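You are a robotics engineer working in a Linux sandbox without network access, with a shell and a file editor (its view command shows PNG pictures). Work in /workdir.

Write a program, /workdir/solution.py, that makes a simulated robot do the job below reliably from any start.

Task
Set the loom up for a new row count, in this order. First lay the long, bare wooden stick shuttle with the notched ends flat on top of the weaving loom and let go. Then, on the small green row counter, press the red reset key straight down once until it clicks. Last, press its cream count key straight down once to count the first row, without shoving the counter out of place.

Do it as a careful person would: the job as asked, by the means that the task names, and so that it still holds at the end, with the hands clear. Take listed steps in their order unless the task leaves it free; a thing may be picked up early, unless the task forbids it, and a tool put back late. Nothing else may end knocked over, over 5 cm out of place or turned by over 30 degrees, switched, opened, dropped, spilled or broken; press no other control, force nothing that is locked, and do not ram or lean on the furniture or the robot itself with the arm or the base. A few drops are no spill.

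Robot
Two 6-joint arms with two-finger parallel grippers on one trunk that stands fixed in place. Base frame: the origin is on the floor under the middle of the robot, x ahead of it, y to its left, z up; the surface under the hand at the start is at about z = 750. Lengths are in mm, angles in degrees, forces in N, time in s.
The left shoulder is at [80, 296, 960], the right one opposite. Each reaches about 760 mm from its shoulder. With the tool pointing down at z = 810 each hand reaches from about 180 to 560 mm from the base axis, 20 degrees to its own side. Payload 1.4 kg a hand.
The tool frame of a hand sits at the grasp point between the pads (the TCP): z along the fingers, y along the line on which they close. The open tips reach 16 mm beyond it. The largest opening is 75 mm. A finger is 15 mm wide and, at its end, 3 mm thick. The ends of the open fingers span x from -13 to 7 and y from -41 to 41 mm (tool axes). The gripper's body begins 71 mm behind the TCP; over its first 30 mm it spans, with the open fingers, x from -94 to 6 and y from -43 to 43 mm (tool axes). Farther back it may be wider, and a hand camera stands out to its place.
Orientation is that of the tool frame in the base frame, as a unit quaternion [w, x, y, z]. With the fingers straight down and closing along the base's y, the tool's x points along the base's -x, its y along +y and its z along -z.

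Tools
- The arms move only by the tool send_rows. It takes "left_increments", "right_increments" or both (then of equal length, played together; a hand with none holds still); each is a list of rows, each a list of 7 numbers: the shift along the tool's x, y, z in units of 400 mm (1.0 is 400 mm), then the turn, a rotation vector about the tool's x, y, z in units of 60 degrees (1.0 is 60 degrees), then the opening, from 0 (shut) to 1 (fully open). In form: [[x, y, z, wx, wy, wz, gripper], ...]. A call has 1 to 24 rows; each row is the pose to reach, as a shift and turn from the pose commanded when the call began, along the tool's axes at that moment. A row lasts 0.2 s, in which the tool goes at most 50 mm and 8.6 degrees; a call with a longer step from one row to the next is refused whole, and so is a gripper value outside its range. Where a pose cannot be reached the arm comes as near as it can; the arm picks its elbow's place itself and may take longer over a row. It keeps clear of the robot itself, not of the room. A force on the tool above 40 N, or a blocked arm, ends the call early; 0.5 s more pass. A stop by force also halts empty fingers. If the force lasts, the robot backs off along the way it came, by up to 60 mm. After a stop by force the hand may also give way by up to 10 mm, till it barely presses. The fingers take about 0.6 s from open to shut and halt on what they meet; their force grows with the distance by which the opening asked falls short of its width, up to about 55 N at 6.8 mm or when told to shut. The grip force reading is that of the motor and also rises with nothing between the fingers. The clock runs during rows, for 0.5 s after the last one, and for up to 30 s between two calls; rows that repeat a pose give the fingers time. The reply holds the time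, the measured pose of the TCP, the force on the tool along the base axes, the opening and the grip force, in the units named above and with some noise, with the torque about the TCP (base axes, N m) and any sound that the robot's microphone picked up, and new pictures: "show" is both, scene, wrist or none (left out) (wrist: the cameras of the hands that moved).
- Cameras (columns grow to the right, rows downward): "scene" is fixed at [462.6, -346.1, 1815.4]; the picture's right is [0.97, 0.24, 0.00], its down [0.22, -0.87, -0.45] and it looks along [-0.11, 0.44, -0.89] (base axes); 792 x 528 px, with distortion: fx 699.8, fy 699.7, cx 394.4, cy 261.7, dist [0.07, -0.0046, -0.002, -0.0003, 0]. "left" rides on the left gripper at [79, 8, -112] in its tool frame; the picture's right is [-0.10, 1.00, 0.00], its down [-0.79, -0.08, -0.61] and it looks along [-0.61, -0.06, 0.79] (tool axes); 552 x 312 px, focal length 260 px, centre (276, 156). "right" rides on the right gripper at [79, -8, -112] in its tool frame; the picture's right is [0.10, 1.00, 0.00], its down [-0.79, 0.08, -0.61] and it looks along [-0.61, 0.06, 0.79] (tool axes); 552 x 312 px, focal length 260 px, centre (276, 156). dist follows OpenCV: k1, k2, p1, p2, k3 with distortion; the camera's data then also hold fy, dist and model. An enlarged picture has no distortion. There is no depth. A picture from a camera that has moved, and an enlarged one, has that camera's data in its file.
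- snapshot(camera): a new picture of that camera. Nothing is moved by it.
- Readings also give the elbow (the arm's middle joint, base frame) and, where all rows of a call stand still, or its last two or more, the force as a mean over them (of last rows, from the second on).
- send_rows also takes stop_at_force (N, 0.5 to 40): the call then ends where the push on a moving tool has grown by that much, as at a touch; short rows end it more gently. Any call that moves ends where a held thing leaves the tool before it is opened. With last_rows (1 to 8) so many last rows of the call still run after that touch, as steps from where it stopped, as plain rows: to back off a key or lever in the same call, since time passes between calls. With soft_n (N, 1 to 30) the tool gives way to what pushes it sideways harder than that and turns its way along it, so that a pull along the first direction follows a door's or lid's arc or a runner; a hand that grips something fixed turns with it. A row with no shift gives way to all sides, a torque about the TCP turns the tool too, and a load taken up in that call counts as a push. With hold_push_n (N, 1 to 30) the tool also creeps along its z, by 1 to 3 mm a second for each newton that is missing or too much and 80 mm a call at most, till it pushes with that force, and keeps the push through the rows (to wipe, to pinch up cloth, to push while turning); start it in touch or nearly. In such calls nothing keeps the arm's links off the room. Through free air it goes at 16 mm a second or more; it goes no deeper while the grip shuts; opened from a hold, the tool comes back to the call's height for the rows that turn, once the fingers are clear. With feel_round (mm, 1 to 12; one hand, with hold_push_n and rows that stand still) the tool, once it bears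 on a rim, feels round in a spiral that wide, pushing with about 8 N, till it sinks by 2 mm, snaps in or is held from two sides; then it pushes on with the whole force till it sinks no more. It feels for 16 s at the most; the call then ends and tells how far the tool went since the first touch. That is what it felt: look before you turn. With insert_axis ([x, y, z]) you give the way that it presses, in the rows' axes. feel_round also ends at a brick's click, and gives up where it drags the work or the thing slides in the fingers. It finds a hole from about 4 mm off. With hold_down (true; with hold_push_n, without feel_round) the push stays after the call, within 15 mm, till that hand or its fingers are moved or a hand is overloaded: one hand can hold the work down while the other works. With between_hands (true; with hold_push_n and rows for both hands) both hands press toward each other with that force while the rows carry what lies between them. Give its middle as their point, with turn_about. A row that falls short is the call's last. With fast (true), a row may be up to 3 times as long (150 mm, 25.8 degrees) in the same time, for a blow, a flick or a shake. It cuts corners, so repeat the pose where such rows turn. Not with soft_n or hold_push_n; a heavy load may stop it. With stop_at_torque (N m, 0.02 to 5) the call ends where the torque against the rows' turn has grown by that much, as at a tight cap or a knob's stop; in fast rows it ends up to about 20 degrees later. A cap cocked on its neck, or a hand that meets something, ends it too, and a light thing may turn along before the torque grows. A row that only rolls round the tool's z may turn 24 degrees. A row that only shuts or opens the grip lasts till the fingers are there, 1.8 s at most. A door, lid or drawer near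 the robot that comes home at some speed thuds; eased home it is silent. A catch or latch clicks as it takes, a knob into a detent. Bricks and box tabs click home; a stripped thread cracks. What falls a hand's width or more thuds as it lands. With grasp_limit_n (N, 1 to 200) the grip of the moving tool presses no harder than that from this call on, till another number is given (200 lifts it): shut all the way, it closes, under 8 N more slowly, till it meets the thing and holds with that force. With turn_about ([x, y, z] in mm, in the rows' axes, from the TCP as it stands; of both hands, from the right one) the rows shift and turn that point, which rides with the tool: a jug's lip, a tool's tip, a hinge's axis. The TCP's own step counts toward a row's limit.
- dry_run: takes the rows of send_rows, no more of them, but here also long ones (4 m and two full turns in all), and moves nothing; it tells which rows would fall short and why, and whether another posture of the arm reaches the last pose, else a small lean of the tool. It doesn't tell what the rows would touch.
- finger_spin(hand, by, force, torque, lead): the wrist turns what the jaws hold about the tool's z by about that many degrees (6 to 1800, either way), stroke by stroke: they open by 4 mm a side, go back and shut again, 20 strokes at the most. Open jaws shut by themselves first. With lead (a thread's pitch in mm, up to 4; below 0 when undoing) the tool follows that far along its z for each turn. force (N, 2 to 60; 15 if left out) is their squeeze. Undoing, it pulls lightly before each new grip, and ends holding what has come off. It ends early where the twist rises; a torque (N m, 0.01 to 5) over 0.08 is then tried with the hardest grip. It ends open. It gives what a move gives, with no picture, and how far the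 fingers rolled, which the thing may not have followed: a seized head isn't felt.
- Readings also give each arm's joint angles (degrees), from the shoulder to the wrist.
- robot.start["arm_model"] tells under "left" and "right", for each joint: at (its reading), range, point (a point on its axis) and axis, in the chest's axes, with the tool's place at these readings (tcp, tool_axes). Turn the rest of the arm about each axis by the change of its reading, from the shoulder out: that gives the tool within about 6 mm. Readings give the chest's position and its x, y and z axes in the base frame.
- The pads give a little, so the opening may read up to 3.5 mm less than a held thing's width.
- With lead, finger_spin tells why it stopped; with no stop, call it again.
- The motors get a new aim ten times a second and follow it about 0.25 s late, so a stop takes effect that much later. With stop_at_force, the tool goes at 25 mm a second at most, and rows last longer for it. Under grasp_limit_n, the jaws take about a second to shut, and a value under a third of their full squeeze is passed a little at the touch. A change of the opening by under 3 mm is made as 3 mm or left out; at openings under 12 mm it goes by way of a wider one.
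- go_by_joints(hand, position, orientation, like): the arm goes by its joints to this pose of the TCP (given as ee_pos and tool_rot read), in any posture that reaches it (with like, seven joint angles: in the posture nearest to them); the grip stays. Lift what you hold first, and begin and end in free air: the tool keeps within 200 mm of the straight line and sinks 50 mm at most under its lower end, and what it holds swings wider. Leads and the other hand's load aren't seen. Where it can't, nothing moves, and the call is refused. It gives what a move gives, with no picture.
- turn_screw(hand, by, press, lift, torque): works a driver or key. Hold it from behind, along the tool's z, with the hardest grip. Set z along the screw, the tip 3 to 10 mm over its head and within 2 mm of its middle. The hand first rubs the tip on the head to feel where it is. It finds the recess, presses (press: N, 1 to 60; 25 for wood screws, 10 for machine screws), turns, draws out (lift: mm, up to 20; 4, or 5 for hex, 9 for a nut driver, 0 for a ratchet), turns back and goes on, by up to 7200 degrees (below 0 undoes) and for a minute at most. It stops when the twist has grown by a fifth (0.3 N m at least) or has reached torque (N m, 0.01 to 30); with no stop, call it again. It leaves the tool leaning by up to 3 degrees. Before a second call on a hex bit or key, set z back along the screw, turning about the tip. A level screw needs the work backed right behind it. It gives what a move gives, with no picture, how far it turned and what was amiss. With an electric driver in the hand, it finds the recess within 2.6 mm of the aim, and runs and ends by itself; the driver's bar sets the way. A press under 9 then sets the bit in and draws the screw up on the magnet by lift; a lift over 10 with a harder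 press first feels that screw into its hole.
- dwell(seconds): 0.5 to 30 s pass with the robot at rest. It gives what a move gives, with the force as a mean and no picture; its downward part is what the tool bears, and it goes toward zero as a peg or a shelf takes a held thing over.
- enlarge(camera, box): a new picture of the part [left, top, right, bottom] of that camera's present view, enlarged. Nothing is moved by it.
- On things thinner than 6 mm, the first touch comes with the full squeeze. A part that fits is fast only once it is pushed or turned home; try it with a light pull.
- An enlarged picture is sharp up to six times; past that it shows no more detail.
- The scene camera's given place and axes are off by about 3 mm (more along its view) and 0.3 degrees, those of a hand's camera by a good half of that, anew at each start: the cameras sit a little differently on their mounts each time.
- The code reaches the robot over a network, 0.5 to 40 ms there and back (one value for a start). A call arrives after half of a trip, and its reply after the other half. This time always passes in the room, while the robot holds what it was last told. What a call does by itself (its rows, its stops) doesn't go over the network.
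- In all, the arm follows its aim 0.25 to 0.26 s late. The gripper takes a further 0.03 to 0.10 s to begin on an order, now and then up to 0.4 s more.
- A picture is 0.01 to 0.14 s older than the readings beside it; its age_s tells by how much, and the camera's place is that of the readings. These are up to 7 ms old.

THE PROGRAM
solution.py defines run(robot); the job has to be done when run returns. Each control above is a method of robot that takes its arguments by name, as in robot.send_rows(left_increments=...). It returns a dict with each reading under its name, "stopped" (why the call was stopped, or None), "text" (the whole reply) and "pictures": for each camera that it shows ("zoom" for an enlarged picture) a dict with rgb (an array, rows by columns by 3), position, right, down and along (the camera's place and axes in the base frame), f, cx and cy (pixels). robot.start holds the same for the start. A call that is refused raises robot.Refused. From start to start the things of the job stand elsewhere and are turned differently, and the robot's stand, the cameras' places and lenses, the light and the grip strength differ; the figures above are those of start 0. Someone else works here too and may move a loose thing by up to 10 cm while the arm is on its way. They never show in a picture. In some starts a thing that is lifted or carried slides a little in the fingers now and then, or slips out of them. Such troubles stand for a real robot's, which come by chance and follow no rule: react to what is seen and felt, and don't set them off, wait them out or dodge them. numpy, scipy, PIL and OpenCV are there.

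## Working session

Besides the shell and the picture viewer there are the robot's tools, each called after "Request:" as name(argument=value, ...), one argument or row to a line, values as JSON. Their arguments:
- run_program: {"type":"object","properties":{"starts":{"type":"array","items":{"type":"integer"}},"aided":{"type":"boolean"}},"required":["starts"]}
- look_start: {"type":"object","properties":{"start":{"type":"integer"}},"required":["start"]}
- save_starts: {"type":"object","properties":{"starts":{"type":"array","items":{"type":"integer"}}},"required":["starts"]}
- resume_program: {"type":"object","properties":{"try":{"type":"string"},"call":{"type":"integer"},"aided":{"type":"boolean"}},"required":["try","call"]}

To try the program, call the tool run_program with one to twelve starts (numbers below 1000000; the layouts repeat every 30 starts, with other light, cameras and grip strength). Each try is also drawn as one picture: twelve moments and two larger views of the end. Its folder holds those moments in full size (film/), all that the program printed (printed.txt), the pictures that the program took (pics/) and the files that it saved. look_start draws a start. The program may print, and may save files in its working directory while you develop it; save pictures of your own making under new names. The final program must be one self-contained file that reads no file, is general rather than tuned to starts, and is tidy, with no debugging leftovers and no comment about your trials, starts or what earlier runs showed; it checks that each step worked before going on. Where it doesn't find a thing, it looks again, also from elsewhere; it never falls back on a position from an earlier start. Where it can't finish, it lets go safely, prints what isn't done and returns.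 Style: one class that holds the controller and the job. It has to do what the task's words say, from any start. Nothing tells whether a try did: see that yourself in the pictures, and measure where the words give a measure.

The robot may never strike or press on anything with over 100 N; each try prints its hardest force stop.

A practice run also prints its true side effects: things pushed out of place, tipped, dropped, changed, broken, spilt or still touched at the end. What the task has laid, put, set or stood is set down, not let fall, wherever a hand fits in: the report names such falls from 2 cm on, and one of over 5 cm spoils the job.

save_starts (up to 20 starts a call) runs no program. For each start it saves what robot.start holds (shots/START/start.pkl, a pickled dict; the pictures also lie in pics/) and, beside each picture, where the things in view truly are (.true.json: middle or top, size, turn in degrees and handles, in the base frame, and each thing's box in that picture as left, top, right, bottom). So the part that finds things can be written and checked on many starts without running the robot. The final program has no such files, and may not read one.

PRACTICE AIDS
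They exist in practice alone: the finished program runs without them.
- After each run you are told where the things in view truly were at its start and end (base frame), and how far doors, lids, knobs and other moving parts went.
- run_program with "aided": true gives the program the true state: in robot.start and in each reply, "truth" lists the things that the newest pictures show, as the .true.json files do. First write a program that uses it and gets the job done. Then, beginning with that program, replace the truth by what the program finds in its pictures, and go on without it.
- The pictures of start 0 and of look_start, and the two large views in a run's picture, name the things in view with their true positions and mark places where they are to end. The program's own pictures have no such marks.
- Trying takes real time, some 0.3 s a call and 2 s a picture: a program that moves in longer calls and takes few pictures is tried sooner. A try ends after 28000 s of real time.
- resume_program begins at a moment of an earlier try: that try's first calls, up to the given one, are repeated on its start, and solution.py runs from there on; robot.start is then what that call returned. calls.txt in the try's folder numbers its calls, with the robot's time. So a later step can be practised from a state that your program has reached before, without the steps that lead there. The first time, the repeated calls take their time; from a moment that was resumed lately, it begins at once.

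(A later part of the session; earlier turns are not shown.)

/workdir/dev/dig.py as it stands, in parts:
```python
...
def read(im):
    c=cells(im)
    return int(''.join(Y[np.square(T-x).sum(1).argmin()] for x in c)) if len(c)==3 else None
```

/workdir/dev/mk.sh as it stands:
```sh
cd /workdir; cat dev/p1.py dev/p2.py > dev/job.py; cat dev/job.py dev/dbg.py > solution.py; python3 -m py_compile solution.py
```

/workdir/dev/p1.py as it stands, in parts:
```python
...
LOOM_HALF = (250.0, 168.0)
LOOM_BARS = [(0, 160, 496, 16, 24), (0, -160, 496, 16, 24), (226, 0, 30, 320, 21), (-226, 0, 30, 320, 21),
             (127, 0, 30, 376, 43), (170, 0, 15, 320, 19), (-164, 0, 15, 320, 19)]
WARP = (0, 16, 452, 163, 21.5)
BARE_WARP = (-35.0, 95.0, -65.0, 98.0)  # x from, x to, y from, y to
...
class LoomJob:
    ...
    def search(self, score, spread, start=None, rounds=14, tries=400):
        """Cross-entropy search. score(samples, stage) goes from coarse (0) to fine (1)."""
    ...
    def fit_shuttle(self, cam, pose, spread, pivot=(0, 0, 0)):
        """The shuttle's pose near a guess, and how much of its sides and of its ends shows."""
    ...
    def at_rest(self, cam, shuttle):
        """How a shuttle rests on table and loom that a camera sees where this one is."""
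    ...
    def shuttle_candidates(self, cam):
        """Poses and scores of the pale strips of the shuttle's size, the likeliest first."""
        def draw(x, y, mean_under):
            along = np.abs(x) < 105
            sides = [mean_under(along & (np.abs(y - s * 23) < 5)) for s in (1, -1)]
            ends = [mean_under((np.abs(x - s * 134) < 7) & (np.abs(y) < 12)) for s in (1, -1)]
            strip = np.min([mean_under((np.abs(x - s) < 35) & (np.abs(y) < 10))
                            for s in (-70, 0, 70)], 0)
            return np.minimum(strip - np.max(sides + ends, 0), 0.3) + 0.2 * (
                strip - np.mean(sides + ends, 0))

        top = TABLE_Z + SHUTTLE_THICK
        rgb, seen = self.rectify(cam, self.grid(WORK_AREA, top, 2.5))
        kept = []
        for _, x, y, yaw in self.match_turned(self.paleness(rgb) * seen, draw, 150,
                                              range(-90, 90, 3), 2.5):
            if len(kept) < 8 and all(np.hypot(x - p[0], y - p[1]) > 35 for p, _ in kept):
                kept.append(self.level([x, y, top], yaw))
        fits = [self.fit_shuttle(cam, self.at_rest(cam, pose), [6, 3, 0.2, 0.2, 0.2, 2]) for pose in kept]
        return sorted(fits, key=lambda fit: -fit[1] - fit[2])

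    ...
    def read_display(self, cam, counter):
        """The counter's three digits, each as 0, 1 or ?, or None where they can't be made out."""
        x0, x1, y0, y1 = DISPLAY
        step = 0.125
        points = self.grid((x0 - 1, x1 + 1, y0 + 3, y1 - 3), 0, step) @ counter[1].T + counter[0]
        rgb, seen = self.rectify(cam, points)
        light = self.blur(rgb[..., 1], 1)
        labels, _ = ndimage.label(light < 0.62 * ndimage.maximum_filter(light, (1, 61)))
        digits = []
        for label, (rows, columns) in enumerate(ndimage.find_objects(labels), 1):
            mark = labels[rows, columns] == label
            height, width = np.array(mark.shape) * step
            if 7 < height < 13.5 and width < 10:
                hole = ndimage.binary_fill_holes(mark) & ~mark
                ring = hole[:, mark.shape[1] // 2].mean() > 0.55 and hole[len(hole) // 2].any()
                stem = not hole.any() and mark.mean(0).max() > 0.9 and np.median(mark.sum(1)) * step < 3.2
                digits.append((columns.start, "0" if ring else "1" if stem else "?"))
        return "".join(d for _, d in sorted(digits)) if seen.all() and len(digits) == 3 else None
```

```bash
cd /workdir && cp dev/p1.py dev/p1_022.py && cp dev/p2.py dev/p2_022.py; awk 'length>105{print FILENAME": "FNR": "length}' dev/job.py; python3 -m pyflakes dev/job.py 2>&1 | head; python3 - <<'E'
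import re
s=open('/workdir/dev/job.py').read()
for n in re.findall(r'^([A-Z_]+) =',s,re.M):
    if len(re.findall(r'\b'+n+r'\b',s))<2: print('unused const',n)
for n in re.findall(r'^    def (\w+)',s,re.M):
    if len(re.findall(r'\b'+n+r'\b',s))<2: print('unused def',n)
print([l.strip() for l in s.split('\n') if re.search(r'open\(|pickle|truth|print\(',l)])
E
grep -n -B8 -A12 "left the tool" runs/022_start85/trace.txt | cut -c1-200
```

```text
dev/job.py: 30: 106
dev/job.py: 340: 106
dev/job.py: 389: 106
python3.13: No module named pyflakes
unused def __init__
['print("The counter skipped a row and is set afresh.")', 'print("The shuttle lies on the loom and the counter is at row 1.")', 'print(f"Stopped: {trouble}. Not done: {\', \'.join(STEPS[self.steps_done:])}.")', 'print(f"The {hand} hand isn\'t parked: {trouble}.")']
69-    #42 t68.4 l n4 [533.6, -3.4, 772.0] F[-5.4, 3.3, 4.4] w26.4  ['left_mean force: [-6.0, 4.09, 5.37]', 'right_mean force: [0.62, -1.04, -0.37]']
70-swing_clear (left) -> None [0.0s]
71-pick (left ([580.7, -5.7, 757.0] R[-8.2, -0.0, -0.0]) (48 30)) -> True [3.4s]
72-    #43 t70.2 l n6 [529.2, 0.5, 818.1] F[-3.3, 1.4, -3.6] w26.4  
73-    #44 t71.3 l n3 [532.4, -3.6, 846.5] F[1.4, -1.5, -2.0] w26.4  
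74-    #45 snapshot left [([579.0, -3.0, 826.0], 172.0, 1)]
75-sight_held (left) -> None [0.2s]
76-   held ([-39.6, 0.0, 33.9] R[180.0, -30.0, 180.0])
77:    #46 t72.9 l n4 [479.9, 17.1, 853.3] F[1.4, 1.0, -1.4] w0.0 stopped in row 4 (left hand): the held thing left the tool; the commanded pose is now the measured one ['stopped in row 4 (left hand):
78-carry (left ([571.1, 298.4, 778.5] R[75.8, 0.0, 0.0])) -> False [0.3s]
79-    #47 t73.7 l n1 [476.4, 20.3, 864.5] F[-5.2, 4.7, -2.7] w0.0  
80-    #48 t74.4 l n1 [480.0, 17.9, 876.5] F[0.4, -0.2, -1.3] w0.0  
81-    #49 t78.5 l n17 [232.8, 540.7, 960.2] F[1.7, 0.5, 0.5] w0.0  
82-    #50 snapshot scene [([520.0, 60.0, 753.0], -176.0, 180)]
83-find_loom () -> ([548.3, 290.2, 771.5] R[-14.2, 0.0, 0.0]) [1.7s]
84-    #51 enlarge scene [([520.0, 60.0, 753.0], -176.0, 180)]
85-confirm_shuttle (scene ([521.8, 58.5, 757.0] R[3.7, 0.0, -0.0])) -> ([521.9, 58.3, 757.0] R[3.8, 0.0, -0.0]) [0.3s]
86-find_shuttle (scene) -> ([521.9, 58.3, 757.0] R[3.8, 0.0, -0.0]) [4.9s]
87-lies_on_warp (([521.9, 58.3, 757.0] R[3.8, 0.0, -0.0])) -> False [0.0s]
88-    #52 enlarge scene [([520.0, 60.0, 753.0], -176.0, 180)]
89-    #53 enlarge scene [([520.0, 60.0, 753.0], -176.0, 180)]
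```

View /workdir/runs/022_start85/film.png

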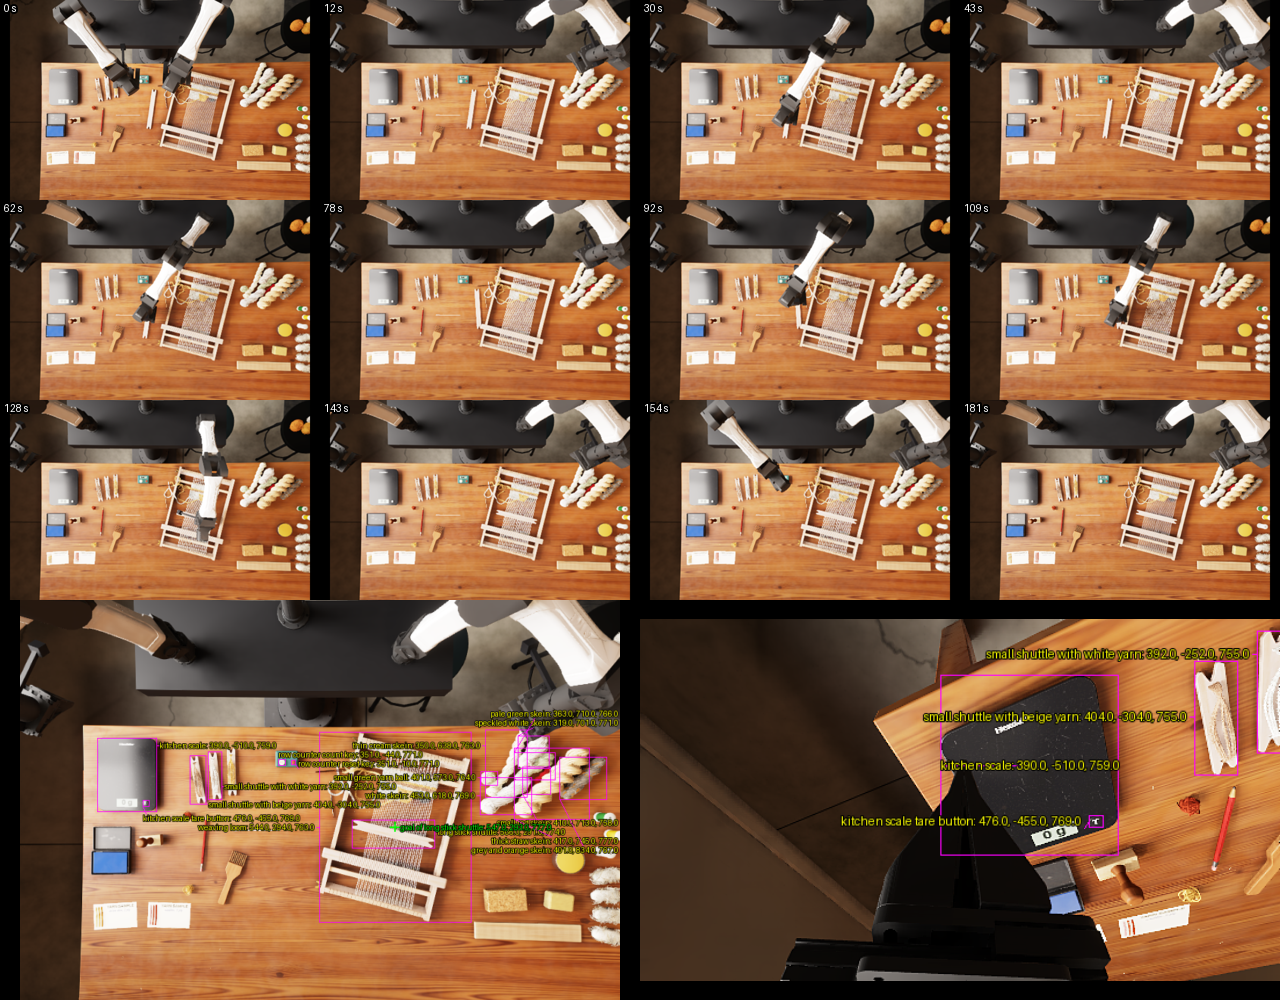

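```bash
cd /workdir && python3 - <<'E'
s=open('dev/p1.py').read()
for old,new in [
("""LOOM_BARS = [(0, 160, 496, 16, 24), (0, -160, 496, 16, 24), (226, 0, 30, 320, 21), (-226, 0, 30, 320, 21),
             (127, 0, 30, 376, 43), (170, 0, 15, 320, 19), (-164, 0, 15, 320, 19)]""",
"""LOOM_BARS = [(0, 160, 496, 16, 24), (0, -160, 496, 16, 24), (226, 0, 30, 320, 21),
             (-226, 0, 30, 320, 21), (127, 0, 30, 376, 43), (170, 0, 15, 320, 19),
             (-164, 0, 15, 320, 19)]"""),
("""        fits = [self.fit_shuttle(cam, self.at_rest(cam, pose), [6, 3, 0.2, 0.2, 0.2, 2]) for pose in kept]""",
"""        fits = [self.fit_shuttle(cam, self.at_rest(cam, pose), [6, 3, 0.2, 0.2, 0.2, 2])
                for pose in kept]"""),
("""                stem = not hole.any() and mark.mean(0).max() > 0.9 and np.median(mark.sum(1)) * step < 3.2""",
"""                stem = (not hole.any() and mark.mean(0).max() > 0.9
                        and np.median(mark.sum(1)) * step < 3.2)""")]:
    assert old in s; s=s.replace(old,new)
open('dev/p1.py','w').write(s)
E
sh dev/mk.sh && cp dev/job.py solution.py && python3 -m py_compile solution.py && tail -5 solution.py && wc -l solution.py && md5sum solution.py
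```

```text
                print(f"The {hand} hand isn't parked: {trouble}.")


def run(robot):
    LoomJob(robot).run()
1039 solution.py
bf7ac4273c256cd77ad0e1c11bea55eb  solution.py
```

Request:
run_program(
  starts=[90,91,92,93,94,95,96,97,98,99],
)

```text
start 90: the program ran to its end; ended at 113 s after 96 calls; force stops 0; side effects: none; picture: runs/023_start90/film.png
truly, at the start (base frame, mm): long stick shuttle middle [574.0, -32.0, 753.0], turned -180.0 degrees; weaving loom middle [494.0, 294.0, 763.0], turned -14.0 degrees; row counter reset key middle [301.0, -10.0, 771.0], slid to -0.0 (shut 0.0, open 2.0); row counter count key middle [301.0, -44.0, 771.0], slid to -0.0 (shut 0.0, open 2.0); yellow weft yarn middle [330.0, 195.0, 768.0]; yellow weft yarn middle [327.0, 196.0, 768.0]; yellow weft yarn middle [353.0, 199.0, 766.0]; yellow weft yarn middle [352.0, 200.0, 766.0]; yellow weft yarn middle [341.0, 211.0, 759.0]; yellow weft yarn middle [338.0, 215.0, 758.0]; white weft yarn middle [383.0, 154.0, 757.0]; white weft yarn middle [385.0, 154.0, 757.0]; row counter middle [290.0, -30.0, 759.0], turned 90.0 degrees; copper weaving needle middle [326.0, 105.0, 753.0], turned -87.0 degrees; small shuttle with yellow yarn middle [330.0, -200.0, 755.0], turned -178.0 degrees; copper weaving needle middle [413.0, 107.0, 752.0], turned 6.0 degrees
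truly, at the end (base frame, mm): long stick shuttle middle [518.0, 300.0, 774.0], turned -106.0 degrees; weaving loom middle [494.0, 294.0, 763.0], turned -14.0 degrees; row counter reset key middle [301.0, -10.0, 771.0], slid to -0.0 (shut 0.0, open 2.0); row counter count key middle [301.0, -44.0, 771.0], slid to -0.0 (shut 0.0, open 2.0); kitchen scale middle [340.0, -510.0, 759.0], turned 90.0 degrees; thin cream skein middle [301.0, 637.0, 763.0]; small green yarn ball middle [351.0, 572.0, 764.0]; speckled white skein middle [269.0, 701.0, 771.0]; pale green skein middle [313.0, 710.0, 766.0]; white skein middle [403.0, 618.0, 769.0]; kitchen scale tare button middle [426.0, -455.0, 769.0], slid to -0.0 (shut 0.0, open 2.0); thick straw skein middle [367.0, 744.0, 777.0]; small shuttle with beige yarn middle [354.0, -304.0, 755.0], turned -170.0 degrees; small shuttle with white yarn middle [342.0, -252.0, 755.0], turned -174.0 degrees; knot of waste yarn middle [465.0, -333.0, 758.0]; rubber stamp middle [540.0, -440.0, 789.0], turned 95.0 degrees
truly, parts that move: row counter reset key slides from 0 (shut) to 2 (open) mm: -0 at the start, -0 to 1.5 on the way, -0 at the end; row counter count key slides from 0 (shut) to 2 (open) mm: -0 at the start, -0 to 1.5 on the way, -0 at the end; warp beam wing nut turns from 0 (shut) to 180 (open) degrees: 0 at the start, 0 to 0 on the way, 0 at the end; cloth beam wing nut turns from 0 (shut) to 180 (open) degrees: 0 at the start, 0 to 0 on the way, 0 at the end; kitchen scale tare button slides from 0 (shut) to 2 (open) mm: -0 at the start, -0 to -0 on the way, -0 at the end
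The shuttle lies on the loom and the counter is at row 1.

start 91: the program ran to its end; ended at 115 s after 94 calls; force stops 0; side effects: none; picture: runs/023_start91/film.png
truly, at the start (base frame, mm): long stick shuttle middle [591.0, -47.0, 753.0], turned -4.0 degrees; weaving loom middle [494.0, 244.0, 763.0], turned -14.0 degrees; row counter reset key middle [301.0, -60.0, 771.0], slid to -0.0 (shut 0.0, open 2.0); row counter count key middle [301.0, -94.0, 771.0], slid to -0.0 (shut 0.0, open 2.0); yellow weft yarn middle [353.0, 149.0, 766.0]; yellow weft yarn middle [352.0, 150.0, 766.0]; yellow weft yarn middle [330.0, 145.0, 768.0]; yellow weft yarn middle [327.0, 146.0, 768.0]; yellow weft yarn middle [341.0, 161.0, 759.0]; yellow weft yarn middle [338.0, 165.0, 758.0]; white weft yarn middle [383.0, 104.0, 757.0]; white weft yarn middle [385.0, 105.0, 757.0]; copper weaving needle middle [326.0, 55.0, 753.0], turned -87.0 degrees; copper weaving needle middle [413.0, 57.0, 752.0], turned 6.0 degrees; cloth beam wing nut middle [236.0, 129.0, 764.0], turned to 0.0 degrees (shut 0.0, open 180.0); warp thread middle [550.0, 162.0, 773.0]
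truly, at the end (base frame, mm): long stick shuttle middle [520.0, 253.0, 774.0], turned 74.0 degrees; weaving loom middle [494.0, 244.0, 763.0], turned -14.0 degrees; row counter reset key middle [301.0, -60.0, 771.0], slid to -0.0 (shut 0.0, open 2.0); row counter count key middle [301.0, -94.0, 771.0], slid to -0.0 (shut 0.0, open 2.0); thin cream skein middle [300.0, 587.0, 763.0]; speckled white skein middle [269.0, 651.0, 771.0]; kitchen scale middle [340.0, -560.0, 759.0], turned 90.0 degrees; small green yarn ball middle [351.0, 523.0, 764.0]; pale green skein middle [313.0, 660.0, 766.0]; white skein middle [403.0, 568.0, 769.0]; small red skein middle [360.0, 663.0, 758.0]; kitchen scale tare button middle [426.0, -505.0, 769.0], slid to -0.0 (shut 0.0, open 2.0); thick straw skein middle [367.0, 695.0, 777.0]; small shuttle with beige yarn middle [354.0, -354.0, 755.0], turned -170.0 degrees; small shuttle with white yarn middle [342.0, -302.0, 755.0], turned -174.0 degrees; grey and orange skein middle [351.0, 784.0, 767.0]
truly, parts that move: row counter reset key slides from 0 (shut) to 2 (open) mm: -0 at the start, -0 to 1.5 on the way, -0 at the end; row counter count key slides from 0 (shut) to 2 (open) mm: -0 at the start, -0 to 1.5 on the way, -0 at the end; cloth beam wing nut turns from 0 (shut) to 180 (open) degrees: 0 at the start, 0 to 0 on the way, 0 at the end; kitchen scale tare button slides from 0 (shut) to 2 (open) mm: -0 at the start, -0 to -0 on the way, -0 at the end; warp beam wing nut turns from 0 (shut) to 180 (open) degrees: 0 at the start, 0 to 0 on the way, 0 at the end
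The shuttle lies on the loom and the counter is at row 1.

start 92: the program ran to its end; ended at 117 s after 91 calls; force stops 0; side effects: none; picture: runs/023_start92/film.png
truly, at the start (base frame, mm): long stick shuttle middle [535.0, 17.0, 753.0], turned 172.0 degrees; weaving loom middle [544.0, 294.0, 763.0], turned -14.0 degrees; row counter reset key middle [351.0, -10.0, 771.0], slid to -0.0 (shut 0.0, open 2.0); row counter count key middle [351.0, -44.0, 771.0], slid to -0.0 (shut 0.0, open 2.0); cloth beam wing nut middle [286.0, 179.0, 764.0], turned to 0.0 degrees (shut 0.0, open 180.0); yellow weft yarn middle [377.0, 196.0, 768.0]; yellow weft yarn middle [380.0, 195.0, 768.0]; yellow weft yarn middle [403.0, 199.0, 766.0]; yellow weft yarn middle [402.0, 200.0, 766.0]; yellow weft yarn middle [388.0, 215.0, 758.0]; yellow weft yarn middle [391.0, 211.0, 759.0]; copper weaving needle middle [376.0, 105.0, 753.0], turned -87.0 degrees; row counter middle [340.0, -30.0, 759.0], turned 90.0 degrees; white weft yarn middle [433.0, 154.0, 757.0]; white weft yarn middle [435.0, 154.0, 757.0]; small shuttle with yellow yarn middle [380.0, -200.0, 755.0], turned -178.0 degrees
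truly, at the end (base frame, mm): long stick shuttle middle [572.0, 290.0, 774.0], turned -105.0 degrees; weaving loom middle [544.0, 294.0, 763.0], turned -14.0 degrees; row counter reset key middle [351.0, -10.0, 771.0], slid to -0.0 (shut 0.0, open 2.0); row counter count key middle [351.0, -44.0, 771.0], slid to -0.0 (shut 0.0, open 2.0); thin cream skein middle [351.0, 637.0, 763.0]; kitchen scale middle [390.0, -510.0, 759.0], turned 90.0 degrees; small green yarn ball middle [401.0, 572.0, 764.0]; speckled white skein middle [319.0, 701.0, 771.0]; pale green skein middle [363.0, 710.0, 766.0]; white skein middle [453.0, 618.0, 769.0]; kitchen scale tare button middle [476.0, -455.0, 769.0], slid to -0.0 (shut 0.0, open 2.0); small red skein middle [411.0, 713.0, 758.0]; thick straw skein middle [417.0, 744.0, 777.0]; small shuttle with beige yarn middle [404.0, -304.0, 755.0], turned -170.0 degrees; small shuttle with white yarn middle [392.0, -252.0, 755.0], turned -174.0 degrees; grey and orange skein middle [401.0, 834.0, 767.0]
truly, parts that move: row counter reset key slides from 0 (shut) to 2 (open) mm: -0 at the start, -0 to 1.5 on the way, -0 at the end; row counter count key slides from 0 (shut) to 2 (open) mm: -0 at the start, -0 to 1.5 on the way, -0 at the end; cloth beam wing nut turns from 0 (shut) to 180 (open) degrees: 0 at the start, 0 to 0 on the way, 0 at the end; kitchen scale tare button slides from 0 (shut) to 2 (open) mm: -0 at the start, -0 to -0 on the way, -0 at the end; warp beam wing nut turns from 0 (shut) to 180 (open) degrees: 0 at the start, 0 to 0 on the way, 0 at the end
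The shuttle lies on the loom and the counter is at row 1.

start 93: the program ran to its end; ended at 184 s after 146 calls; force stops 0; side effects: none; picture: runs/023_start93/film.png
truly, at the start (base frame, mm): long stick shuttle middle [616.0, -43.0, 753.0], turned 171.0 degrees; weaving loom middle [494.0, 244.0, 763.0], turned -14.0 degrees; row counter reset key middle [301.0, -60.0, 771.0], slid to -0.0 (shut 0.0, open 2.0); row counter count key middle [301.0, -94.0, 771.0], slid to -0.0 (shut 0.0, open 2.0); yellow weft yarn middle [353.0, 149.0, 766.0]; yellow weft yarn middle [352.0, 150.0, 766.0]; yellow weft yarn middle [330.0, 145.0, 768.0]; yellow weft yarn middle [327.0, 146.0, 768.0]; yellow weft yarn middle [341.0, 161.0, 759.0]; white weft yarn middle [383.0, 104.0, 757.0]; white weft yarn middle [385.0, 104.0, 757.0]; yellow weft yarn middle [338.0, 165.0, 758.0]; row counter middle [290.0, -80.0, 759.0], turned 90.0 degrees; copper weaving needle middle [413.0, 57.0, 752.0], turned 6.0 degrees; copper weaving needle middle [326.0, 55.0, 753.0], turned -87.0 degrees; small shuttle with yellow yarn middle [330.0, -250.0, 755.0], turned -178.0 degrees
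truly, at the end (base frame, mm): long stick shuttle middle [511.0, 257.0, 774.0], turned -104.0 degrees; weaving loom middle [494.0, 244.0, 763.0], turned -14.0 degrees; row counter reset key middle [301.0, -60.0, 771.0], slid to -0.0 (shut 0.0, open 2.0); row counter count key middle [301.0, -94.0, 771.0], slid to -0.0 (shut 0.0, open 2.0); thin cream skein middle [301.0, 587.0, 763.0]; speckled white skein middle [269.0, 651.0, 771.0]; kitchen scale middle [340.0, -560.0, 759.0], turned 90.0 degrees; small green yarn ball middle [351.0, 522.0, 764.0]; pale green skein middle [313.0, 660.0, 766.0]; white skein middle [403.0, 568.0, 769.0]; small red skein middle [361.0, 663.0, 758.0]; kitchen scale tare button middle [426.0, -505.0, 769.0], slid to -0.0 (shut 0.0, open 2.0); thick straw skein middle [367.0, 694.0, 777.0]; small shuttle with beige yarn middle [354.0, -354.0, 755.0], turned -170.0 degrees; small shuttle with white yarn middle [342.0, -302.0, 755.0], turned -174.0 degrees; grey and orange skein middle [351.0, 784.0, 767.0]
truly, parts that move: row counter reset key slides from 0 (shut) to 2 (open) mm: -0 at the start, -0 to 1.5 on the way, -0 at the end; row counter count key slides from 0 (shut) to 2 (open) mm: -0 at the start, -0 to 1.5 on the way, -0 at the end; kitchen scale tare button slides from 0 (shut) to 2 (open) mm: -0 at the start, -0 to -0 on the way, -0 at the end; warp beam wing nut turns from 0 (shut) to 180 (open) degrees: 0 at the start, 0 to 0 on the way, 0 at the end; cloth beam wing nut turns from 0 (shut) to 180 (open) degrees: 0 at the start, 0 to 0 on the way, 0 at the end
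The shuttle lies on the loom and the counter is at row 1.

start 94: the program ran to its end; ended at 145 s after 110 calls; force stops 0; side effects: none; picture: runs/023_start94/film.png
truly, at the start (base frame, mm): long stick shuttle middle [566.0, 3.0, 753.0], turned -7.0 degrees; weaving loom middle [494.0, 294.0, 763.0], turned -14.0 degrees; row counter reset key middle [301.0, -10.0, 771.0], slid to -0.0 (shut 0.0, open 2.0); row counter count key middle [301.0, -44.0, 771.0], slid to -0.0 (shut 0.0, open 2.0); yellow weft yarn middle [327.0, 196.0, 768.0]; yellow weft yarn middle [330.0, 195.0, 768.0]; yellow weft yarn middle [353.0, 199.0, 766.0]; yellow weft yarn middle [352.0, 200.0, 766.0]; yellow weft yarn middle [338.0, 215.0, 758.0]; yellow weft yarn middle [341.0, 211.0, 759.0]; cloth beam wing nut middle [236.0, 179.0, 764.0], turned to 0.0 degrees (shut 0.0, open 180.0); row counter middle [290.0, -30.0, 759.0], turned 90.0 degrees; white weft yarn middle [383.0, 154.0, 757.0]; white weft yarn middle [385.0, 154.0, 757.0]; copper weaving needle middle [326.0, 105.0, 753.0], turned -87.0 degrees; copper weaving needle middle [413.0, 107.0, 752.0], turned 6.0 degrees
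truly, at the end (base frame, mm): long stick shuttle middle [518.0, 301.0, 774.0], turned 76.0 degrees; weaving loom middle [494.0, 294.0, 763.0], turned -14.0 degrees; row counter reset key middle [301.0, -10.0, 771.0], slid to -0.0 (shut 0.0, open 2.0); row counter count key middle [301.0, -44.0, 771.0], slid to -0.0 (shut 0.0, open 2.0); kitchen scale middle [340.0, -510.0, 759.0], turned 90.0 degrees; thin cream skein middle [301.0, 637.0, 763.0]; small green yarn ball middle [351.0, 572.0, 764.0]; speckled white skein middle [269.0, 701.0, 771.0]; white skein middle [403.0, 618.0, 769.0]; pale green skein middle [313.0, 710.0, 766.0]; kitchen scale tare button middle [426.0, -455.0, 769.0], slid to -0.0 (shut 0.0, open 2.0); thick straw skein middle [367.0, 744.0, 777.0]; small shuttle with beige yarn middle [354.0, -304.0, 755.0], turned -170.0 degrees; small shuttle with white yarn middle [342.0, -252.0, 755.0], turned -174.0 degrees; knot of waste yarn middle [465.0, -333.0, 758.0]; rubber stamp middle [540.0, -440.0, 789.0], turned 95.0 degrees
truly, parts that move: row counter reset key slides from 0 (shut) to 2 (open) mm: -0 at the start, -0 to 1.5 on the way, -0 at the end; row counter count key slides from 0 (shut) to 2 (open) mm: -0 at the start, -0 to 1.5 on the way, -0 at the end; cloth beam wing nut turns from 0 (shut) to 180 (open) degrees: 0 at the start, 0 to 0 on the way, 0 at the end; kitchen scale tare button slides from 0 (shut) to 2 (open) mm: -0 at the start, -0 to -0 on the way, -0 at the end; warp beam wing nut turns from 0 (shut) to 180 (open) degrees: 0 at the start, 0 to 0 on the way, 0 at the end
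The shuttle lies on the loom and the counter is at row 1.

start 95: the program ran to its end; ended at 118 s after 93 calls; force stops 0; side effects: none; picture: runs/023_start95/film.png
truly, at the start (base frame, mm): long stick shuttle middle [566.0, -25.0, 753.0], turned 7.0 degrees; weaving loom middle [494.0, 244.0, 763.0], turned -14.0 degrees; row counter reset key middle [301.0, -60.0, 771.0], slid to -0.0 (shut 0.0, open 2.0); row counter count key middle [301.0, -94.0, 771.0], slid to -0.0 (shut 0.0, open 2.0); row counter middle [290.0, -80.0, 759.0], turned 90.0 degrees; yellow weft yarn middle [327.0, 146.0, 768.0]; yellow weft yarn middle [330.0, 145.0, 768.0]; yellow weft yarn middle [353.0, 149.0, 766.0]; yellow weft yarn middle [352.0, 150.0, 766.0]; cloth beam wing nut middle [236.0, 129.0, 764.0], turned to 0.0 degrees (shut 0.0, open 180.0); yellow weft yarn middle [338.0, 165.0, 758.0]; yellow weft yarn middle [341.0, 161.0, 759.0]; small shuttle with yellow yarn middle [330.0, -250.0, 755.0], turned -178.0 degrees; white weft yarn middle [383.0, 104.0, 757.0]; white weft yarn middle [385.0, 104.0, 757.0]; copper weaving needle middle [326.0, 55.0, 753.0], turned -87.0 degrees
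truly, at the end (base frame, mm): long stick shuttle middle [521.0, 247.0, 774.0], turned 76.0 degrees; weaving loom middle [494.0, 244.0, 763.0], turned -14.0 degrees; row counter reset key middle [301.0, -60.0, 771.0], slid to -0.0 (shut 0.0, open 2.0); row counter count key middle [300.0, -94.0, 771.0], slid to -0.0 (shut 0.0, open 2.0); thin cream skein middle [301.0, 587.0, 763.0]; speckled white skein middle [269.0, 651.0, 771.0]; kitchen scale middle [340.0, -560.0, 759.0], turned 90.0 degrees; small green yarn ball middle [351.0, 522.0, 764.0]; pale green skein middle [313.0, 660.0, 766.0]; white skein middle [403.0, 568.0, 769.0]; kitchen scale tare button middle [426.0, -505.0, 769.0], slid to -0.0 (shut 0.0, open 2.0); small red skein middle [361.0, 663.0, 758.0]; thick straw skein middle [367.0, 694.0, 777.0]; small shuttle with beige yarn middle [354.0, -354.0, 755.0], turned -170.0 degrees; small shuttle with white yarn middle [342.0, -302.0, 755.0], turned -174.0 degrees; knot of waste yarn middle [465.0, -383.0, 758.0]
truly, parts that move: row counter reset key slides from 0 (shut) to 2 (open) mm: -0 at the start, -0 to 1.5 on the way, -0 at the end; row counter count key slides from 0 (shut) to 2 (open) mm: -0 at the start, -0 to 1.5 on the way, -0 at the end; cloth beam wing nut turns from 0 (shut) to 180 (open) degrees: 0 at the start, 0 to 0 on the way, 0 at the end; kitchen scale tare button slides from 0 (shut) to 2 (open) mm: -0 at the start, -0 to -0 on the way, -0 at the end; warp beam wing nut turns from 0 (shut) to 180 (open) degrees: 0 at the start, 0 to 0 on the way, 0 at the end
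The shuttle lies on the loom and the counter is at row 1.

start 96: the program ran to its end; ended at 120 s after 96 calls; force stops 0; side effects: none; picture: runs/023_start96/film.png
truly, at the start (base frame, mm): long stick shuttle middle [415.0, -51.0, 753.0], turned 10.0 degrees; weaving loom middle [444.0, 244.0, 763.0], turned -14.0 degrees; row counter reset key middle [251.0, -60.0, 771.0], slid to -0.0 (shut 0.0, open 2.0); row counter count key middle [251.0, -94.0, 771.0], slid to -0.0 (shut 0.0, open 2.0); yellow weft yarn middle [303.0, 149.0, 766.0]; yellow weft yarn middle [280.0, 145.0, 768.0]; yellow weft yarn middle [277.0, 146.0, 768.0]; yellow weft yarn middle [302.0, 150.0, 766.0]; yellow weft yarn middle [291.0, 161.0, 759.0]; yellow weft yarn middle [288.0, 165.0, 758.0]; white weft yarn middle [333.0, 104.0, 757.0]; white weft yarn middle [335.0, 104.0, 757.0]; long silver weaving needle middle [460.0, -175.0, 752.0], turned 90.0 degrees; small shuttle with yellow yarn middle [280.0, -250.0, 755.0], turned -178.0 degrees; copper weaving needle middle [276.0, 55.0, 753.0], turned -87.0 degrees; copper weaving needle middle [363.0, 57.0, 752.0], turned 6.0 degrees
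truly, at the end (base frame, mm): long stick shuttle middle [473.0, 244.0, 774.0], turned 76.0 degrees; weaving loom middle [444.0, 244.0, 763.0], turned -14.0 degrees; row counter reset key middle [251.0, -61.0, 771.0], slid to -0.0 (shut 0.0, open 2.0); row counter count key middle [250.0, -95.0, 771.0], slid to -0.0 (shut 0.0, open 2.0); small green yarn ball middle [301.0, 522.0, 764.0]; kitchen scale middle [290.0, -560.0, 759.0], turned 90.0 degrees; thin cream skein middle [251.0, 587.0, 763.0]; speckled white skein middle [219.0, 651.0, 771.0]; white skein middle [353.0, 568.0, 769.0]; pale green skein middle [263.0, 660.0, 766.0]; kitchen scale tare button middle [376.0, -505.0, 769.0], slid to -0.0 (shut 0.0, open 2.0); thick straw skein middle [317.0, 694.0, 777.0]; small shuttle with beige yarn middle [304.0, -354.0, 755.0], turned -170.0 degrees; knot of waste yarn middle [415.0, -383.0, 758.0]; small shuttle with white yarn middle [292.0, -302.0, 755.0], turned -174.0 degrees; rubber stamp middle [490.0, -490.0, 789.0], turned 95.0 degrees
truly, parts that move: row counter reset key slides from 0 (shut) to 2 (open) mm: -0 at the start, -0 to 1.5 on the way, -0 at the end; row counter count key slides from 0 (shut) to 2 (open) mm: -0 at the start, -0 to 1.5 on the way, -0 at the end; kitchen scale tare button slides from 0 (shut) to 2 (open) mm: -0 at the start, -0 to -0 on the way, -0 at the end; warp beam wing nut turns from 0 (shut) to 180 (open) degrees: 0 at the start, 0 to 0 on the way, 0 at the end; cloth beam wing nut turns from 0 (shut) to 180 (open) degrees: 0 at the start, 0 to 0 on the way, 0 at the end
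The shuttle lies on the loom and the counter is at row 1.

start 97: the program ran to its end; ended at 162 s after 121 calls; force stops 0; side effects: none; picture: runs/023_start97/film.png
truly, at the start (base frame, mm): long stick shuttle middle [509.0, -38.0, 753.0], turned -177.0 degrees; weaving loom middle [494.0, 244.0, 763.0], turned -14.0 degrees; row counter reset key middle [301.0, -60.0, 771.0], slid to -0.0 (shut 0.0, open 2.0); row counter count key middle [301.0, -94.0, 771.0], slid to -0.0 (shut 0.0, open 2.0); yellow weft yarn middle [353.0, 149.0, 766.0]; yellow weft yarn middle [352.0, 150.0, 766.0]; yellow weft yarn middle [330.0, 145.0, 768.0]; yellow weft yarn middle [327.0, 146.0, 768.0]; yellow weft yarn middle [341.0, 161.0, 759.0]; yellow weft yarn middle [338.0, 165.0, 758.0]; white weft yarn middle [383.0, 104.0, 757.0]; white weft yarn middle [385.0, 104.0, 757.0]; copper weaving needle middle [413.0, 57.0, 752.0], turned 6.0 degrees; copper weaving needle middle [326.0, 55.0, 753.0], turned -87.0 degrees; row counter middle [290.0, -80.0, 759.0], turned 90.0 degrees; warp thread middle [550.0, 162.0, 773.0]
truly, at the end (base frame, mm): long stick shuttle middle [519.0, 247.0, 774.0], turned -105.0 degrees; weaving loom middle [494.0, 244.0, 763.0], turned -14.0 degrees; row counter reset key middle [301.0, -60.0, 771.0], slid to -0.0 (shut 0.0, open 2.0); row counter count key middle [301.0, -94.0, 771.0], slid to -0.0 (shut 0.0, open 2.0); thin cream skein middle [301.0, 587.0, 763.0]; speckled white skein middle [269.0, 651.0, 771.0]; small green yarn ball middle [351.0, 522.0, 764.0]; kitchen scale middle [340.0, -560.0, 759.0], turned 90.0 degrees; pale green skein middle [313.0, 660.0, 766.0]; white skein middle [403.0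, 568.0, 769.0]; thick straw skein middle [367.0, 694.0, 777.0]; kitchen scale tare button middle [426.0, -505.0, 769.0], slid to -0.0 (shut 0.0, open 2.0); small shuttle with beige yarn middle [354.0, -354.0, 755.0], turned -170.0 degrees; small shuttle with white yarn middle [342.0, -302.0, 755.0], turned -174.0 degrees; knot of waste yarn middle [465.0, -383.0, 758.0]; rubber stamp middle [540.0, -490.0, 789.0], turned 95.0 degrees
truly, parts that move: row counter reset key slides from 0 (shut) to 2 (open) mm: -0 at the start, -0 to 1.5 on the way, -0 at the end; row counter count key slides from 0 (shut) to 2 (open) mm: -0 at the start, -0 to 1.5 on the way, -0 at the end; kitchen scale tare button slides from 0 (shut) to 2 (open) mm: -0 at the start, -0 to -0 on the way, -0 at the end; warp beam wing nut turns from 0 (shut) to 180 (open) degrees: 0 at the start, 0 to 0 on the way, 0 at the end; cloth beam wing nut turns from 0 (shut) to 180 (open) degrees: 0 at the start, 0 to 0 on the way, 0 at the end
The shuttle lies on the loom and the counter is at row 1.

start 98: the program ran to its end; ended at 174 s after 141 calls; force stops 0; side effects: none; picture: runs/023_start98/film.png
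truly, at the start (base frame, mm): long stick shuttle middle [531.0, -53.0, 753.0], turned 15.0 degrees; weaving loom middle [494.0, 244.0, 763.0], turned -14.0 degrees; row counter reset key middle [301.0, -60.0, 771.0], slid to -0.0 (shut 0.0, open 2.0); row counter count key middle [301.0, -94.0, 771.0], slid to -0.0 (shut 0.0, open 2.0); yellow weft yarn middle [353.0, 149.0, 766.0]; yellow weft yarn middle [330.0, 145.0, 768.0]; yellow weft yarn middle [327.0, 146.0, 768.0]; yellow weft yarn middle [352.0, 150.0, 766.0]; yellow weft yarn middle [341.0, 161.0, 759.0]; yellow weft yarn middle [338.0, 165.0, 758.0]; white weft yarn middle [385.0, 104.0, 757.0]; white weft yarn middle [383.0, 104.0, 757.0]; cloth beam wing nut middle [236.0, 129.0, 764.0], turned to 0.0 degrees (shut 0.0, open 180.0); copper weaving needle middle [326.0, 55.0, 753.0], turned -87.0 degrees; copper weaving needle middle [413.0, 57.0, 752.0], turned 6.0 degrees; kitchen scale middle [340.0, -560.0, 759.0], turned 90.0 degrees
truly, at the end (base frame, mm): long stick shuttle middle [524.0, 243.0, 774.0], turned 77.0 degrees; weaving loom middle [494.0, 244.0, 763.0], turned -14.0 degrees; row counter reset key middle [300.0, -61.0, 771.0], slid to -0.0 (shut 0.0, open 2.0); row counter count key middle [300.0, -95.0, 771.0], slid to -0.0 (shut 0.0, open 2.0); thin cream skein middle [301.0, 587.0, 763.0]; small green yarn ball middle [351.0, 522.0, 764.0]; kitchen scale middle [340.0, -560.0, 759.0], turned 90.0 degrees; speckled white skein middle [269.0, 651.0, 771.0]; pale green skein middle [313.0, 660.0, 766.0]; white skein middle [403.0, 568.0, 769.0]; kitchen scale tare button middle [426.0, -505.0, 769.0], slid to -0.0 (shut 0.0, open 2.0); small red skein middle [361.0, 663.0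, 758.0]; thick straw skein middle [367.0, 694.0, 777.0]; small shuttle with beige yarn middle [354.0, -354.0, 755.0], turned -170.0 degrees; small shuttle with white yarn middle [342.0, -302.0, 755.0], turned -174.0 degrees; knot of waste yarn middle [465.0, -383.0, 758.0]
truly, parts that move: row counter reset key slides from 0 (shut) to 2 (open) mm: -0 at the start, -0 to 1.5 on the way, -0 at the end; row counter count key slides from 0 (shut) to 2 (open) mm: -0 at the start, -0 to 1.5 on the way, -0 at the end; cloth beam wing nut turns from 0 (shut) to 180 (open) degrees: 0 at the start, 0 to 0 on the way, 0 at the end; kitchen scale tare button slides from 0 (shut) to 2 (open) mm: -0 at the start, -0 to -0 on the way, -0 at the end; warp beam wing nut turns from 0 (shut) to 180 (open) degrees: 0 at the start, 0 to 0 on the way, 0 at the end
The shuttle lies on the loom and the counter is at row 1.

start 99: the program ran to its end; ended at 112 s after 93 calls; force stops 0; side effects: none; picture: runs/023_start99/film.png
truly, at the start (base frame, mm): long stick shuttle middle [525.0, -47.0, 753.0], turned -3.0 degrees; weaving loom middle [494.0, 244.0, 763.0], turned -14.0 degrees; row counter reset key middle [301.0, -60.0, 771.0], slid to -0.0 (shut 0.0, open 2.0); row counter count key middle [301.0, -94.0, 771.0], slid to -0.0 (shut 0.0, open 2.0); yellow weft yarn middle [353.0, 149.0, 766.0]; yellow weft yarn middle [352.0, 150.0, 766.0]; yellow weft yarn middle [330.0, 145.0, 768.0]; yellow weft yarn middle [327.0, 146.0, 768.0]; yellow weft yarn middle [341.0, 161.0, 759.0]; yellow weft yarn middle [338.0, 165.0, 758.0]; white weft yarn middle [385.0, 105.0, 757.0]; white weft yarn middle [383.0, 104.0, 757.0]; copper weaving needle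 middle [326.0, 55.0, 753.0], turned -87.0 degrees; copper weaving needle middle [413.0, 57.0, 752.0], turned 6.0 degrees; row counter middle [290.0, -80.0, 759.0], turned 90.0 degrees; warp thread middle [550.0, 162.0, 773.0]
truly, at the end (base frame, mm): long stick shuttle middle [515.0, 248.0, 774.0], turned 75.0 degrees; weaving loom middle [494.0, 244.0, 763.0], turned -14.0 degrees; row counter reset key middle [301.0, -60.0, 771.0], slid to -0.0 (shut 0.0, open 2.0); row counter count key middle [301.0, -94.0, 771.0], slid to -0.0 (shut 0.0, open 2.0); thin cream skein middle [300.0, 587.0, 763.0]; speckled white skein middle [269.0, 651.0, 771.0]; kitchen scale middle [340.0, -560.0, 759.0], turned 90.0 degrees; small green yarn ball middle [351.0, 523.0, 764.0]; pale green skein middle [313.0, 660.0, 766.0]; white skein middle [403.0, 568.0, 769.0]; kitchen scale tare button middle [426.0, -505.0, 769.0], slid to -0.0 (shut 0.0, open 2.0); thick straw skein middle [367.0, 695.0, 777.0]; small shuttle with beige yarn middle [354.0, -354.0, 755.0], turned -170.0 degrees; small shuttle with white yarn middle [342.0, -302.0, 755.0], turned -174.0 degrees; knot of waste yarn middle [466.0, -383.0, 758.0]; rubber stamp middle [540.0, -490.0, 789.0], turned 95.0 degrees
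truly, parts that move: row counter reset key slides from 0 (shut) to 2 (open) mm: -0 at the start, -0 to 1.5 on the way, -0 at the end; row counter count key slides from 0 (shut) to 2 (open) mm: -0 at the start, -0 to 1.5 on the way, -0 at the end; warp beam wing nut turns from 0 (shut) to 180 (open) degrees: 0 at the start, 0 to 0 on the way, 0 at the end; cloth beam wing nut turns from 0 (shut) to 180 (open) degrees: 0 at the start, 0 to 0 on the way, 0 at the end; kitchen scale tare button slides from 0 (shut) to 2 (open) mm: -0 at the start, -0 to -0 on the way, -0 at the end
The shuttle lies on the loom and the counter is at row 1.
```

```bash
cd /workdir && ls runs/023_start97 runs/023_start97/film; ls runs/023_start97/pics | grep png | tr '\n' ' '; head -3 runs/023_start97/calls.txt; cat > dev/fin.py <<'E'
import sys,glob,cv2,numpy as np,os
rows=[]
for d in sorted(glob.glob('/workdir/runs/'+sys.argv[1]),key=lambda s:int(s.split('start')[-1])):
    z=sorted(glob.glob(d+'/pics/*zoom*.png'))
    ims=[cv2.resize(cv2.imread(p),(212,120),interpolation=cv2.INTER_AREA) for p in (z[-5],z[-3],z[-1])]
    im=np.hstack(ims); cv2.putText(im,d.split('start')[-1],(2,16),0,0.6,(0,255,255),2); rows.append(im)
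if len(rows)%2: rows.append(0*rows[0])
h=len(rows)//2
cv2.imwrite('/workdir/dev/v.png',np.hstack([np.vstack(rows[:h]),np.vstack(rows[h:])]))
E
python3 dev/fin.py '023_*'
```

```text
runs/023_start97:
calls.txt
film
film.png
pics
printed.txt
solution.py

runs/023_start97/film:
00_0s.png
01_6s.png
02_33s.png
03_44s.png
04_58s.png
05_76s.png
06_92s.png
07_104s.png
08_118s.png
09_131s.png
10_154s.png
11_162s.png
000_left.png 000_right.png 000_scene.png 004_scene.png 005_zoom.png 007_zoom.png 008_zoom.png 011_left.png 018_left.png 034_left.png 037_left.png 039_left.png 044_scene.png 045_zoom.png 047_zoom.png 048_zoom.png 051_left.png 058_left.png 073_left.png 075_left.png 078_left.png 085_left.png 101_scene.png 102_zoom.png 103_scene.png 104_zoom.png 107_right.png 108_right.png 109_zoom.png 115_right.png 116_zoom.png 124_right.png 125_zoom.png 130_right.png 131_zoom.png 139_right.png 140_zoom.png 1 3.2 s send_rows
2 6.4 s send_rows
3 6.5 s snapshot
```

View /workdir/dev/v.png

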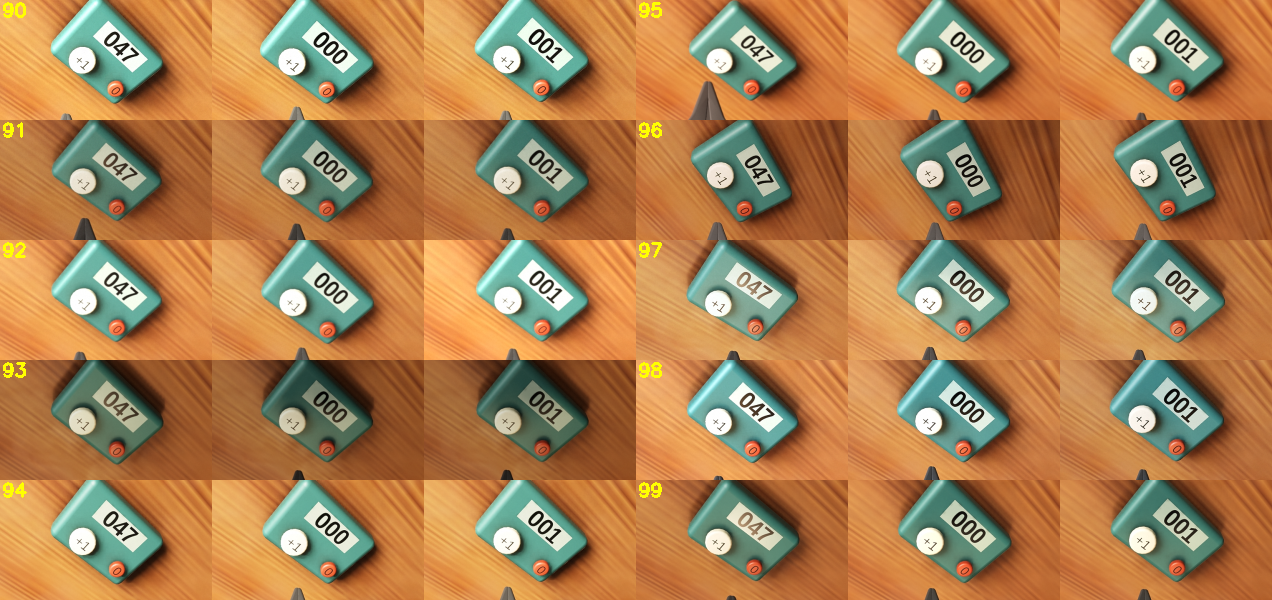

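```bash
cd /workdir && for s in 90 91 92 93 94 95 96 97 98 99; do echo -n "$s: "; ls runs/023_start$s/pics | grep png | grep -v '^000' | sed -E 's/.*_(.).*/\1/' | tr -d '\n'; echo; done; cat > dev/fin2.py <<'E'
import sys,glob,cv2,numpy as np
rows=[]
for s in sys.argv[2:]:
    d=f'/workdir/runs/{sys.argv[1]}_start{s}'
    ps=[p for p in sorted(glob.glob(d+'/pics/*.png')) if '/000_' not in p]
    sel=[ps[i+1] for i,p in enumerate(ps[:-1]) if 'scene' in p and 'zoom' in ps[i+1]][:-1]
    ims=[cv2.resize(cv2.imread(p),(300,200),interpolation=cv2.INTER_AREA) for p in sel]
    ims+= [0*ims[0]]*(4-len(ims))
    im=np.hstack(ims[:4]); cv2.putText(im,s,(2,16),0,0.6,(0,255,255),2); rows.append(im)
cv2.imwrite('/workdir/dev/v.png',np.vstack(rows))
E
python3 dev/fin2.py 023 93 94 97 98; python3 - <<'E'
import glob,cv2,numpy as np
ims=[]
for s in range(90,100):
    p=sorted(glob.glob(f'/workdir/runs/023_start{s}/film/*.png'))[-1]
    im=cv2.resize(cv2.imread(p),(330,220),interpolation=cv2.INTER_AREA); cv2.putText(im,str(s),(2,16),0,0.6,(0,255,255),2); ims.append(im)
ims+=[0*ims[0]]*2
cv2.imwrite('/workdir/dev/v2.png',np.vstack([np.hstack(ims[i:i+4]) for i in (0,4,8)]))
E
```

```text
90: szzzllllllllszszrrzrzrzrzrz
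91: szzzllllllllszszrrzrzrzrzrz
92: szzzllllllllszszrrzrzrzrzrz
93: szzzrrrrrrszzzllllllllszszrrzrzrzrzrz
94: szzzllzszzzllllllllszszrrzrzrzrzrz
95: szzzllllllllszszrrzrzrzrzrz
96: szzzllllllllszszrrzrzrzrzrz
97: szzzlllllszzzllllllszszrrzrzrzrzrz
98: szzzrrrrrrszzzllllllllszszrrzrzrzrzrz
99: szzzllllllllszszrrzrzrzrzrz
```

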